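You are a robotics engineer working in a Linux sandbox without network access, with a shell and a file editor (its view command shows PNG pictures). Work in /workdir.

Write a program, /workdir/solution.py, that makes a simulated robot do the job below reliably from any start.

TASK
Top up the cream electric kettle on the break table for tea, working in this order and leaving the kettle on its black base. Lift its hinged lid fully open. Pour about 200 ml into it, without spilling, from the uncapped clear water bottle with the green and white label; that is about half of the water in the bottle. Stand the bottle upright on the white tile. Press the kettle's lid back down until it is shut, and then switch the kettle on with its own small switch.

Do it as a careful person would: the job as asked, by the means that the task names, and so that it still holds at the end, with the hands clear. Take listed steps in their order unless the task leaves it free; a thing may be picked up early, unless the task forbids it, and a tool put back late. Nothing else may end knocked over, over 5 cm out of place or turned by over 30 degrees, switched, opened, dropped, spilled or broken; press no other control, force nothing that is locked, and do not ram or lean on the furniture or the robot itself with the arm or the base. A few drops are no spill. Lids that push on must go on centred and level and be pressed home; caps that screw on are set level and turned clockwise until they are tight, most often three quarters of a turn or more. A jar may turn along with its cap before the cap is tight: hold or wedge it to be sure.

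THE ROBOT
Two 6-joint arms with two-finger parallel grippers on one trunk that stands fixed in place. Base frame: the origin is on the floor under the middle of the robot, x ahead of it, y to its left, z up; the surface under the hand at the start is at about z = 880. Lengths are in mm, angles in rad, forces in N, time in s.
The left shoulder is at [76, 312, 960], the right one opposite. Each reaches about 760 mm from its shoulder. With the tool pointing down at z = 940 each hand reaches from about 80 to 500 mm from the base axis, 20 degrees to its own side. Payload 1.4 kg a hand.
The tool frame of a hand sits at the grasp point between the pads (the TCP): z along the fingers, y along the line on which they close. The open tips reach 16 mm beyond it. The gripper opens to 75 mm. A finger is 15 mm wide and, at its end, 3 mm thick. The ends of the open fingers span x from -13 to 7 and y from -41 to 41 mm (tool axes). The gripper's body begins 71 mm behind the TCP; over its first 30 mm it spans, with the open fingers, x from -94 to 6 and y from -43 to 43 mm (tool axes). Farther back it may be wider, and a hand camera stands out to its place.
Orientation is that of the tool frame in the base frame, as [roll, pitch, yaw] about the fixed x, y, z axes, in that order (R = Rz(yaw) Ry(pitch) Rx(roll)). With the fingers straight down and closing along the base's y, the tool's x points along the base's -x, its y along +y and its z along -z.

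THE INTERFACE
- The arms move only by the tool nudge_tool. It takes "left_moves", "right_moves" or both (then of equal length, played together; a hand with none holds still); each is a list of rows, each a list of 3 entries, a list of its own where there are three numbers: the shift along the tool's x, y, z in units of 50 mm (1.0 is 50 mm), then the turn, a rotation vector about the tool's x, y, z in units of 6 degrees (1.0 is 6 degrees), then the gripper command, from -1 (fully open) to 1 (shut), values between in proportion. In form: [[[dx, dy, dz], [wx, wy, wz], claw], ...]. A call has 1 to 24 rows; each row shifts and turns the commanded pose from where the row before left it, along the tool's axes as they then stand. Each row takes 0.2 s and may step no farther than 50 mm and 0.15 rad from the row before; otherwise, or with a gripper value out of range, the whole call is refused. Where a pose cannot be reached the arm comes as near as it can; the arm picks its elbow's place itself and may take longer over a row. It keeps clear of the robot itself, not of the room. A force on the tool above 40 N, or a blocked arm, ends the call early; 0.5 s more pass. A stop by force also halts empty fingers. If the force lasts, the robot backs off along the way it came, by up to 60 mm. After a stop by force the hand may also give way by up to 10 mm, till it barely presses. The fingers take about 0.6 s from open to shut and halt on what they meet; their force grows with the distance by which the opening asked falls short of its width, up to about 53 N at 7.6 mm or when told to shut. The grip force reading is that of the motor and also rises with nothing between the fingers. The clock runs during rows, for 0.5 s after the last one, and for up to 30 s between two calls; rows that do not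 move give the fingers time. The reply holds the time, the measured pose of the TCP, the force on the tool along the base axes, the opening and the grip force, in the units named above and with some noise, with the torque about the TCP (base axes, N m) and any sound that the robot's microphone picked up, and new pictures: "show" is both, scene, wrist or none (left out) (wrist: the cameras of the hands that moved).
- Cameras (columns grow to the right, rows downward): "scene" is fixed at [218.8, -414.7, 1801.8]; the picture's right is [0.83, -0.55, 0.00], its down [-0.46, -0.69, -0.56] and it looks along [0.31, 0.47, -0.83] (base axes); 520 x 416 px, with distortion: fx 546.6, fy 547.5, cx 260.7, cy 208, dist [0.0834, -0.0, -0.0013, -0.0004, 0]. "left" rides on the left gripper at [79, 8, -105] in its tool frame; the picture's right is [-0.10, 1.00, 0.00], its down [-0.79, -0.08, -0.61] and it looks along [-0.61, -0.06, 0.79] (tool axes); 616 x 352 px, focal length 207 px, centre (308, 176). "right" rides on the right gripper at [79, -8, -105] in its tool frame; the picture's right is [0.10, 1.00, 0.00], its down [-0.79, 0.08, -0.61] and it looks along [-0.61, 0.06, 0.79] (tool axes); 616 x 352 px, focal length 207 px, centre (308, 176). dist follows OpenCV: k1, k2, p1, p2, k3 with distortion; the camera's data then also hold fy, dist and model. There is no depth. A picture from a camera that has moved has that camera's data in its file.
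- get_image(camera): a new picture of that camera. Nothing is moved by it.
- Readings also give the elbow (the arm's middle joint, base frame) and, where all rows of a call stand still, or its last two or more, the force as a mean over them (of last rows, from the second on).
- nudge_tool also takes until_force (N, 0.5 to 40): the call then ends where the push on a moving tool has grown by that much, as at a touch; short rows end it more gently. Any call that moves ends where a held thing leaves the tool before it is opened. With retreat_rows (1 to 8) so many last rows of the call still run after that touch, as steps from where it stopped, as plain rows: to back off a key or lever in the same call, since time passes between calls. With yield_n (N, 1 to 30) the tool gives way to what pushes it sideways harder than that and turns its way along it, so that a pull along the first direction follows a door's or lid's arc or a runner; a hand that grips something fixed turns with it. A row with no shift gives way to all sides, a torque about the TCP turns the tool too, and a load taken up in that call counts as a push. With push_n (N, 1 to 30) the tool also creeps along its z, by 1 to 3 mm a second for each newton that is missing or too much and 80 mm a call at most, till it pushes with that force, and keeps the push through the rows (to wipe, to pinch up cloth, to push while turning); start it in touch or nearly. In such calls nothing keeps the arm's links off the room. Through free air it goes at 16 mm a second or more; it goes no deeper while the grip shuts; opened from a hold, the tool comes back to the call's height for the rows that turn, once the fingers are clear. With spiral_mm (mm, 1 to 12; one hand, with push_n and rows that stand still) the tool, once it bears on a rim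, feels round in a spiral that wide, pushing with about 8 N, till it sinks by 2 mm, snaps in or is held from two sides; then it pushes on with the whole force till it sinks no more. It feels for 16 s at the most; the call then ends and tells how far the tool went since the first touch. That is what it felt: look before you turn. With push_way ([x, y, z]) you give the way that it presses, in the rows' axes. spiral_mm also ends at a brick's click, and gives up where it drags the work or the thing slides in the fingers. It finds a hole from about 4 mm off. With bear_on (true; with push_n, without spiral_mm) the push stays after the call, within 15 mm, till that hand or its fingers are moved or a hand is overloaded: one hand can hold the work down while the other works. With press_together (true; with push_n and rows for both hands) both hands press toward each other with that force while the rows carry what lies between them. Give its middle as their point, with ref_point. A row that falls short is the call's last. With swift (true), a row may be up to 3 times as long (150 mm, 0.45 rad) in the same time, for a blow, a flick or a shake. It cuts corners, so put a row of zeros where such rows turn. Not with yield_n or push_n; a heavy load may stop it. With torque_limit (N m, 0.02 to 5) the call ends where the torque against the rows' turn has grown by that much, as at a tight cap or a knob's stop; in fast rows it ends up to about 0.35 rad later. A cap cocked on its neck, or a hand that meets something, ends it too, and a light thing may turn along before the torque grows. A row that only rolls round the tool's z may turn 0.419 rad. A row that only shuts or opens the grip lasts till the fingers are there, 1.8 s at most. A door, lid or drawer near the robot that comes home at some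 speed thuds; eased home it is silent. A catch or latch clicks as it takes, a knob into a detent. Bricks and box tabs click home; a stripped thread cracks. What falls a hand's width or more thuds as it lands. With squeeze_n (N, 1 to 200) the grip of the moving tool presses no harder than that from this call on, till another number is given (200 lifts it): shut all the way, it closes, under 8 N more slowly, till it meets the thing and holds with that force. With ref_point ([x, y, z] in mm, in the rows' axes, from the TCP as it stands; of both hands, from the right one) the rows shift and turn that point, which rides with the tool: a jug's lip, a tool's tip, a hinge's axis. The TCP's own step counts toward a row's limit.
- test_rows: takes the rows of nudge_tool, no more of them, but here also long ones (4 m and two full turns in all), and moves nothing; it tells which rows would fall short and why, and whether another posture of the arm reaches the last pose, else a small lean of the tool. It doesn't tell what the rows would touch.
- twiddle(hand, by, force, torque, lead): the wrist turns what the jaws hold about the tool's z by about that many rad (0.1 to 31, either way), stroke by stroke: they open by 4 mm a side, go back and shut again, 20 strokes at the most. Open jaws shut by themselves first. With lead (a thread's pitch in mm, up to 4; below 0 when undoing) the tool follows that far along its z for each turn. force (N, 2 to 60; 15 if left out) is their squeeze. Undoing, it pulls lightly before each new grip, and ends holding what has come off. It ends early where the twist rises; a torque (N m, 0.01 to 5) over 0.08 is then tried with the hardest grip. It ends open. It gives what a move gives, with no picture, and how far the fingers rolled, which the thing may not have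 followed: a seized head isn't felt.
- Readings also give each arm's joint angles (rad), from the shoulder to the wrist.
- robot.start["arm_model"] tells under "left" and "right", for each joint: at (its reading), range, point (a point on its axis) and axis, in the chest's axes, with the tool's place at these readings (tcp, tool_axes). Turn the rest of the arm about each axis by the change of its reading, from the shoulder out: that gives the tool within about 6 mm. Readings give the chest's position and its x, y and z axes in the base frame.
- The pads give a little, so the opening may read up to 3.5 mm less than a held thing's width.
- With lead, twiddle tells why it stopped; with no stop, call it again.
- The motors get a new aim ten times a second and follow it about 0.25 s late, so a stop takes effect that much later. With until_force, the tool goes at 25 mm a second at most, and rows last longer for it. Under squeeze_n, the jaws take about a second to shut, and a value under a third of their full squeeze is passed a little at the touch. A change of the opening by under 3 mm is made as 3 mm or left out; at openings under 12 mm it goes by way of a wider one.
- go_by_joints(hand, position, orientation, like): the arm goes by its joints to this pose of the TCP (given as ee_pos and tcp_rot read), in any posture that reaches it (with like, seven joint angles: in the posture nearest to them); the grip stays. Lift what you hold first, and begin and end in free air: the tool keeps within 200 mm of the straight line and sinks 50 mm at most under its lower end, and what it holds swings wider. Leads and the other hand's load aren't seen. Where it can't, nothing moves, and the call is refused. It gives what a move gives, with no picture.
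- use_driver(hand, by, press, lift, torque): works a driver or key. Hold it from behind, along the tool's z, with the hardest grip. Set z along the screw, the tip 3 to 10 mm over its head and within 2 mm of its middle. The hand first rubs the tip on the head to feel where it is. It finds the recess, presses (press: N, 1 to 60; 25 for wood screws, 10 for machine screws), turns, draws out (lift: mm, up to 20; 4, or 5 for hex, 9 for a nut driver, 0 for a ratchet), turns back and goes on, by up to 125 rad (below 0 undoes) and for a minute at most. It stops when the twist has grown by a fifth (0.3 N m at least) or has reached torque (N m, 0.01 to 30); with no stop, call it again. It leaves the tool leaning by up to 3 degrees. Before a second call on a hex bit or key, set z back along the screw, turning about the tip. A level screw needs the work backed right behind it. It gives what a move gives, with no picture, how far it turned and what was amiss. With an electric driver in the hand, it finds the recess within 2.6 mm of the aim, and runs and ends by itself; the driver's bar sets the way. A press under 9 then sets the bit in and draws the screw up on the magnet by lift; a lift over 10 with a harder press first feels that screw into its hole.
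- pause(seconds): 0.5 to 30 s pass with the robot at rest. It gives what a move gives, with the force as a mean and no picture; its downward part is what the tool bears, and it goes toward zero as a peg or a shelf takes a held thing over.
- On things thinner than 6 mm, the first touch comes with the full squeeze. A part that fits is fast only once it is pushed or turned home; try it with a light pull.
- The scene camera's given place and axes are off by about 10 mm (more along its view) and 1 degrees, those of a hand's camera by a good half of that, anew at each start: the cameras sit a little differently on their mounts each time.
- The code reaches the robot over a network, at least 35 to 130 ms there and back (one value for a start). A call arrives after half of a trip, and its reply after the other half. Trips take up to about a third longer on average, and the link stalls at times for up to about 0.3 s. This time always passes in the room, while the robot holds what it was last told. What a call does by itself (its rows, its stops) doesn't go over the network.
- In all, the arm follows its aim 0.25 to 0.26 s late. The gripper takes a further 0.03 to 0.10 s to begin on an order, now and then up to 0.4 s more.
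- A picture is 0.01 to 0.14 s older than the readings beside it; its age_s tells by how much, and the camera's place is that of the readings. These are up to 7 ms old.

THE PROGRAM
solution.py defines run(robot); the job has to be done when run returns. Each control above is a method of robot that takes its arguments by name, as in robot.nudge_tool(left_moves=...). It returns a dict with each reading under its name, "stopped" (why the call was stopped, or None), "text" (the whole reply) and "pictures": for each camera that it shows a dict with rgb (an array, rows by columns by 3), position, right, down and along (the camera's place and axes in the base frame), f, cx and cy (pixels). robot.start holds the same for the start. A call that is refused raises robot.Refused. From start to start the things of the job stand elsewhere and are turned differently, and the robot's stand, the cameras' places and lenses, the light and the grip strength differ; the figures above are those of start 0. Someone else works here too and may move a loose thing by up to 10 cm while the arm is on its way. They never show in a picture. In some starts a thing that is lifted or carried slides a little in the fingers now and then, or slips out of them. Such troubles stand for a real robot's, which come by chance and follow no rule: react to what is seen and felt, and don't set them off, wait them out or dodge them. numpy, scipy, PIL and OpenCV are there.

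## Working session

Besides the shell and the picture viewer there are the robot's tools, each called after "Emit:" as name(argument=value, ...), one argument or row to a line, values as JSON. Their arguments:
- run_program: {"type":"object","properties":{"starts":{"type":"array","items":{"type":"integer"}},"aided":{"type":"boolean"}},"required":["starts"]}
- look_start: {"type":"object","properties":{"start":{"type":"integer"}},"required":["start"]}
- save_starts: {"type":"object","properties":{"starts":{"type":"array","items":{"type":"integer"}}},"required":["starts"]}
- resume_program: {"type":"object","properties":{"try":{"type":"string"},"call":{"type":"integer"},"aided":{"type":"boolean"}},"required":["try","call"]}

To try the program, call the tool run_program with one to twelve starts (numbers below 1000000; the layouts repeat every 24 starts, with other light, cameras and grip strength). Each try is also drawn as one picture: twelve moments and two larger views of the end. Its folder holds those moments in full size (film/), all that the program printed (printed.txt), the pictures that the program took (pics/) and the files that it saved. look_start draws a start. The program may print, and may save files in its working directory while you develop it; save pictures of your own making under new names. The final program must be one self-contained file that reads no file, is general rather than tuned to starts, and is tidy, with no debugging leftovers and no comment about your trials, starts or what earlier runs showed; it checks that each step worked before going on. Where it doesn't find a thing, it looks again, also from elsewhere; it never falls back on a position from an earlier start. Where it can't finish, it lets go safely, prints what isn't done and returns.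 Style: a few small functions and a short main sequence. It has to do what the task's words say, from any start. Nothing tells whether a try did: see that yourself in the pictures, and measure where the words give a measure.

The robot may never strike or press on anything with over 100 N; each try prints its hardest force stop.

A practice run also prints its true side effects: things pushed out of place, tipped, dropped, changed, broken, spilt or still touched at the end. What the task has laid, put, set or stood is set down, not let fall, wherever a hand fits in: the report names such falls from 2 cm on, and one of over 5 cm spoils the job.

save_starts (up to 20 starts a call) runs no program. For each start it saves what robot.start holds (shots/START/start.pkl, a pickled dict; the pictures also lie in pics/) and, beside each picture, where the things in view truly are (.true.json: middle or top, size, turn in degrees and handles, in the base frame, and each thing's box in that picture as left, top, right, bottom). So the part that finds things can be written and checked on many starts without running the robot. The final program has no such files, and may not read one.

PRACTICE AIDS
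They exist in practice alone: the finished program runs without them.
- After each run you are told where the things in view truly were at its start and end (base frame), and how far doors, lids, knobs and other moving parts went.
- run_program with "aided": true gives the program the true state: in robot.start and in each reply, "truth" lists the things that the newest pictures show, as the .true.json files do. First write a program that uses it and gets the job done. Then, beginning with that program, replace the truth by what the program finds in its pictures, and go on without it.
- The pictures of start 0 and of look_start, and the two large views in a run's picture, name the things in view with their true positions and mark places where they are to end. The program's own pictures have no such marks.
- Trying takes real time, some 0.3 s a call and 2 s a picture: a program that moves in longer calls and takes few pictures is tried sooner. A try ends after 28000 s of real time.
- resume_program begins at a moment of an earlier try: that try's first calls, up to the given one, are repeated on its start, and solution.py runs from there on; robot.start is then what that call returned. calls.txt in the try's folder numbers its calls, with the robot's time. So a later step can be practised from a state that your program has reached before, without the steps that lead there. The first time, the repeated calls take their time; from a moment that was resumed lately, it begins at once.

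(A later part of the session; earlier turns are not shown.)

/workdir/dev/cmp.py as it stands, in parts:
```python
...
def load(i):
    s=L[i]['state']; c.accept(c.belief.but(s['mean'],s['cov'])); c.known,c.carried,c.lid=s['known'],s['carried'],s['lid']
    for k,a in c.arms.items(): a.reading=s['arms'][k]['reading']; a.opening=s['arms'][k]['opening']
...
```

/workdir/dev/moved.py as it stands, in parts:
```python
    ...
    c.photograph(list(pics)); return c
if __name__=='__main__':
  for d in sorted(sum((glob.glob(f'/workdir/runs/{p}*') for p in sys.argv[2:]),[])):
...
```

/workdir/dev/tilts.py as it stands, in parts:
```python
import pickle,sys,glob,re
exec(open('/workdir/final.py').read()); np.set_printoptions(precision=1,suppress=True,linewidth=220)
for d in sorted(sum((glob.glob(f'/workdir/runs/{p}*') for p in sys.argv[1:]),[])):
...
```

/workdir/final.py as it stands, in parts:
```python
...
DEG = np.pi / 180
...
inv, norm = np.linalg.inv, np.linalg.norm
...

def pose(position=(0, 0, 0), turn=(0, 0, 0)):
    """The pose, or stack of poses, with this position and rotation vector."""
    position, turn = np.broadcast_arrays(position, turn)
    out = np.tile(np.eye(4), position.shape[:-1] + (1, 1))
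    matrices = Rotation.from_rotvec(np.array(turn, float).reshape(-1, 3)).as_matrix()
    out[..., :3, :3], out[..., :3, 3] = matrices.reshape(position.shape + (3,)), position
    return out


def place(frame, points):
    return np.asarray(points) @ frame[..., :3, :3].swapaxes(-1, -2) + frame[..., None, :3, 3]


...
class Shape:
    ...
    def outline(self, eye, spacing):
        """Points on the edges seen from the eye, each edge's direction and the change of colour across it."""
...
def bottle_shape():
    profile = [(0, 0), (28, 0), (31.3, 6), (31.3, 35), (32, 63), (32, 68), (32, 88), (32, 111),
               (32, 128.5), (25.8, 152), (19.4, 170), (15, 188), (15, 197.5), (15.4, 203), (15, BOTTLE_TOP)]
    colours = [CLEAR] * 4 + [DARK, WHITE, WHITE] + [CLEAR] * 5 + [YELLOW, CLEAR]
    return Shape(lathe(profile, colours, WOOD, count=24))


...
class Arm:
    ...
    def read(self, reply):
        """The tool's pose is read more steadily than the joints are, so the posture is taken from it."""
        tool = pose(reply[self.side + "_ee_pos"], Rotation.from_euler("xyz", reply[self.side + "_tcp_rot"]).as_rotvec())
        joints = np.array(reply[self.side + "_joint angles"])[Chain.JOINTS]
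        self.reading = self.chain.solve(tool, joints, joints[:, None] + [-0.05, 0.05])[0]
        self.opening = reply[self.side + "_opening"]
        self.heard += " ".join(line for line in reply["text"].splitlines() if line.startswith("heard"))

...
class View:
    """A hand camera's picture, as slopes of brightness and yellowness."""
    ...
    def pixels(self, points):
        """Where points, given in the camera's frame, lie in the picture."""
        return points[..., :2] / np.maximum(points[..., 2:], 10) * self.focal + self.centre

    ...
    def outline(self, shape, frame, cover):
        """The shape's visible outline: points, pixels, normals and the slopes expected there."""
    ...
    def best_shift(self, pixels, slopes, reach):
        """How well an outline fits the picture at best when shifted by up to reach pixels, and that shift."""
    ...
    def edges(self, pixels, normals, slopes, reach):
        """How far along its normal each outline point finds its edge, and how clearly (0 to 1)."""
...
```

View /workdir/v/lv.png

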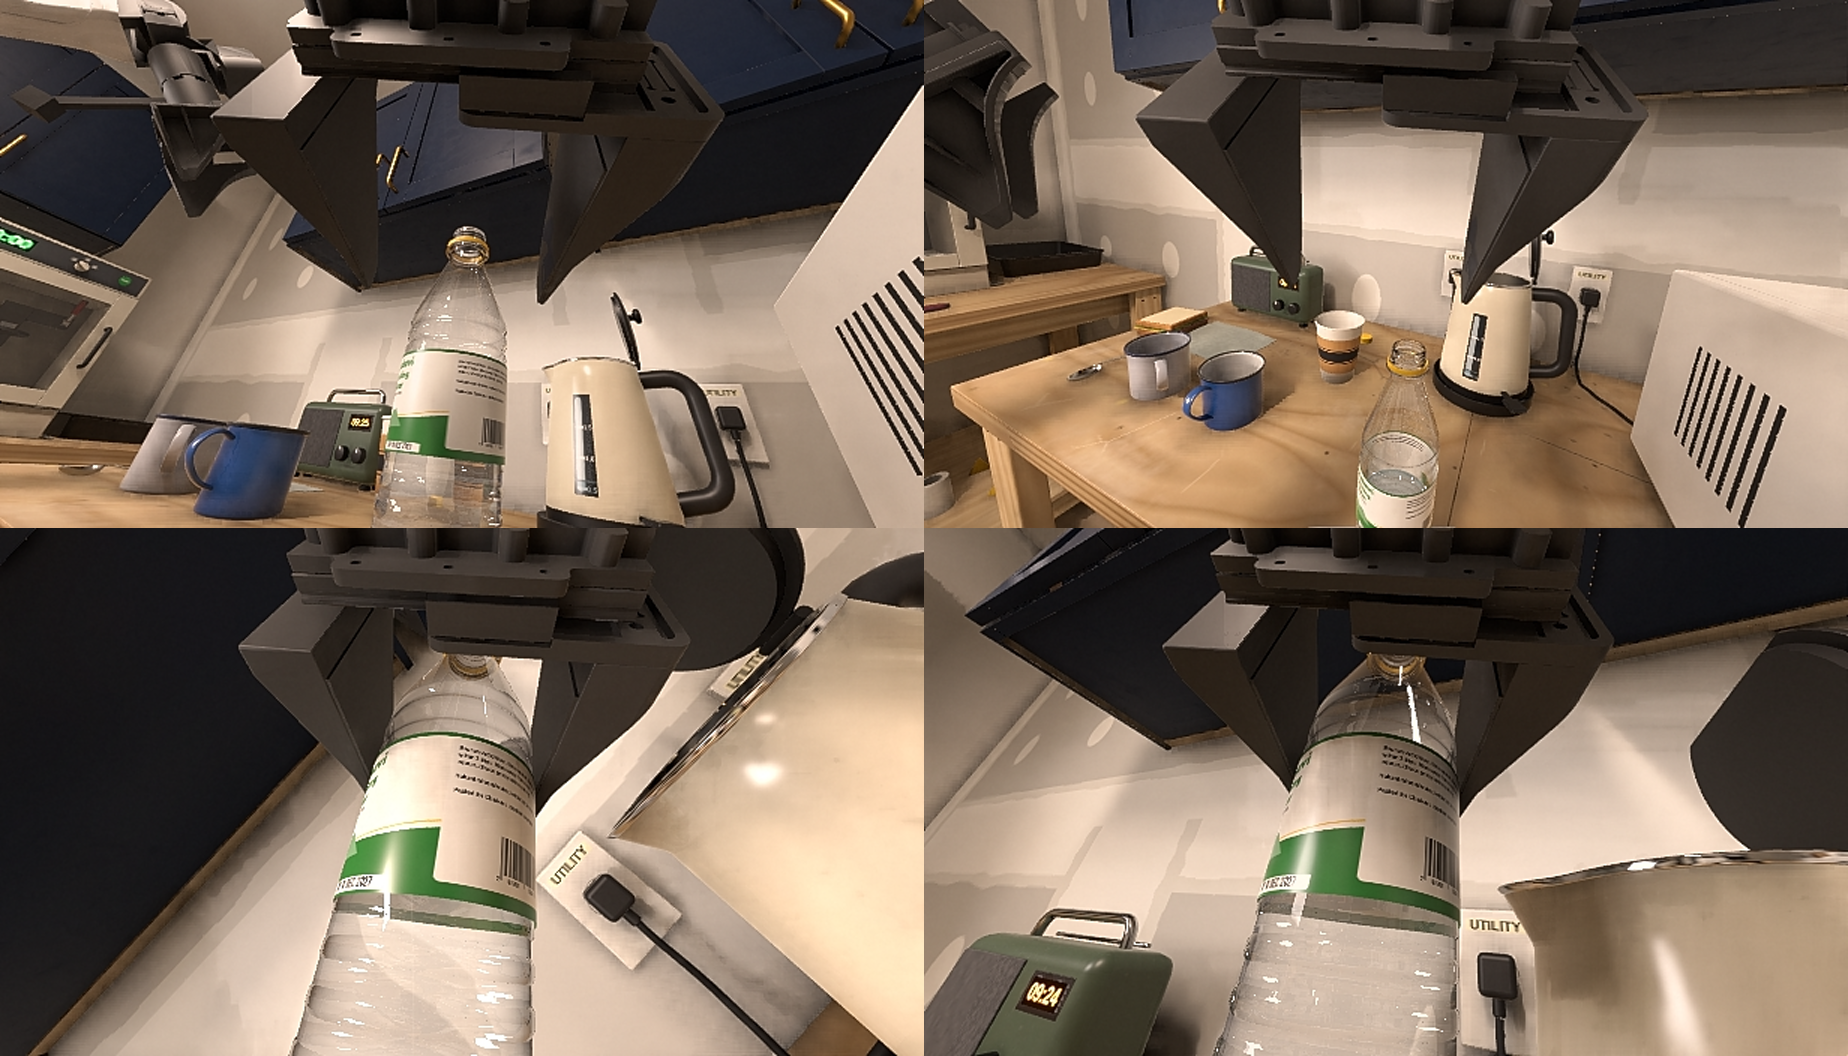

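```bash
cd /workdir; cat runs/024_start100/pics/301_right.json | head -c 900; echo; cat > dev/level.py <<'EOF'
"level.py run before after: height rings over the bottle in two pictures"
import sys,json,glob
exec(open('/workdir/final.py').read())
from scipy.optimize import least_squares
def fitcam(path,base):
    j=json.load(open(path+'.json')); rgb=cv2.imread(path+'.png')[...,::-1]
    cam=np.eye(4); cam[:3]=np.transpose([j[k] for k in('right','down','along','position')])
    v=View('right',dict(j,rgb=rgb)); sh=bottle_shape(); fr=inv(cam)@pose(base); cover=np.full(v.size[::-1],np.inf,np.float32)
    _,px,_,sl=v.outline(sh,fr,cover); s=v.best_shift(px,sl,40)[1]
    c=place(fr,[100*Z])[0]; d=c/norm(c); p2=np.r_[(v.pixels(c)+s-v.centre)/v.focal,1]; p2/=norm(p2); fr=pose(turn=np.cross(d,p2))@fr
    for near in (5,4,3,2,2):
        pts,px,n,sl=v.outline(sh,fr,cover); o,cl=v.edges(px,n,sl,near); t=px+n*o[:,None]
        f=lambda x:fr@pose(100*Z)@pose(x[:3],x[3:])@pose(-100*Z)
        r=least_squares(lambda x:np.r_[cl*((v.pixels(place(f(x),pts))-t)*n).sum(1),x[:3]/10,x[3:]/(1*DEG)],np.zeros(6),loss='cauchy'); fr=f(r.x)
    return v,rgb,fr
def crop(path,base,zs,r=30.5,K=9):
    v,rgb,fr=fitcam(path,base); c=v.pixels(place(fr,[np.mean(zs)*Z]))[0]; S=50; o=c.round()-S
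    im=cv2.warpAffine(rgb[...,::-1],np.array([[K,0,-K*o[0]],[0,K,-K*o[1]]],float),(2*S*K,2*S*K),flags=cv2.INTER_CUBIC); im2=im.copy()
    for z in zs:
        a=np.linspace(0,2*np.pi,60); p=(v.pixels(place(fr,np.c_[r*np.cos(a),r*np.sin(a),a*0+z]))-o)*K
        for q in p: cv2.circle(im2,tuple(int(x) for x in q),1,(0,0,255),-1)
    im,im2=[np.ascontiguousarray(i[::-1,::-1]) for i in(im,im2)]
    for z in zs:
        a=np.linspace(0,2*np.pi,60); p=2*S*K-(v.pixels(place(fr,np.c_[r*np.cos(a),r*np.sin(a),a*0+z]))-o)*K; q=p[p[:,1].argmin()]
        cv2.putText(im2,str(z),(int(q[0]),int(q[1])),0,.5,(255,0,0),2)
    return im,im2
if __name__=='__main__':
    d='/workdir/runs/024_start100/pics/'
    a=crop(d+'301_right',(364,-159,888),[60,70,80,90,111]); b=crop(d+'072_right',(540,-171,880),[111,125,135,145])
    cv2.imwrite('/workdir/v/lv.png',np.vstack([np.hstack(a),np.hstack(b)]))
EOF
python dev/level.py
```

```text
{"position": [148.9, -215.0, 1210.7], "right": [-0.3983, 0.9153, -0.0598], "down": [0.1309, 0.1213, 0.9839], "along": [0.9079, 0.384, -0.1682], "f": 207.2, "cx": 308.0, "cy": 176.0, "age_s": 0.039}
```

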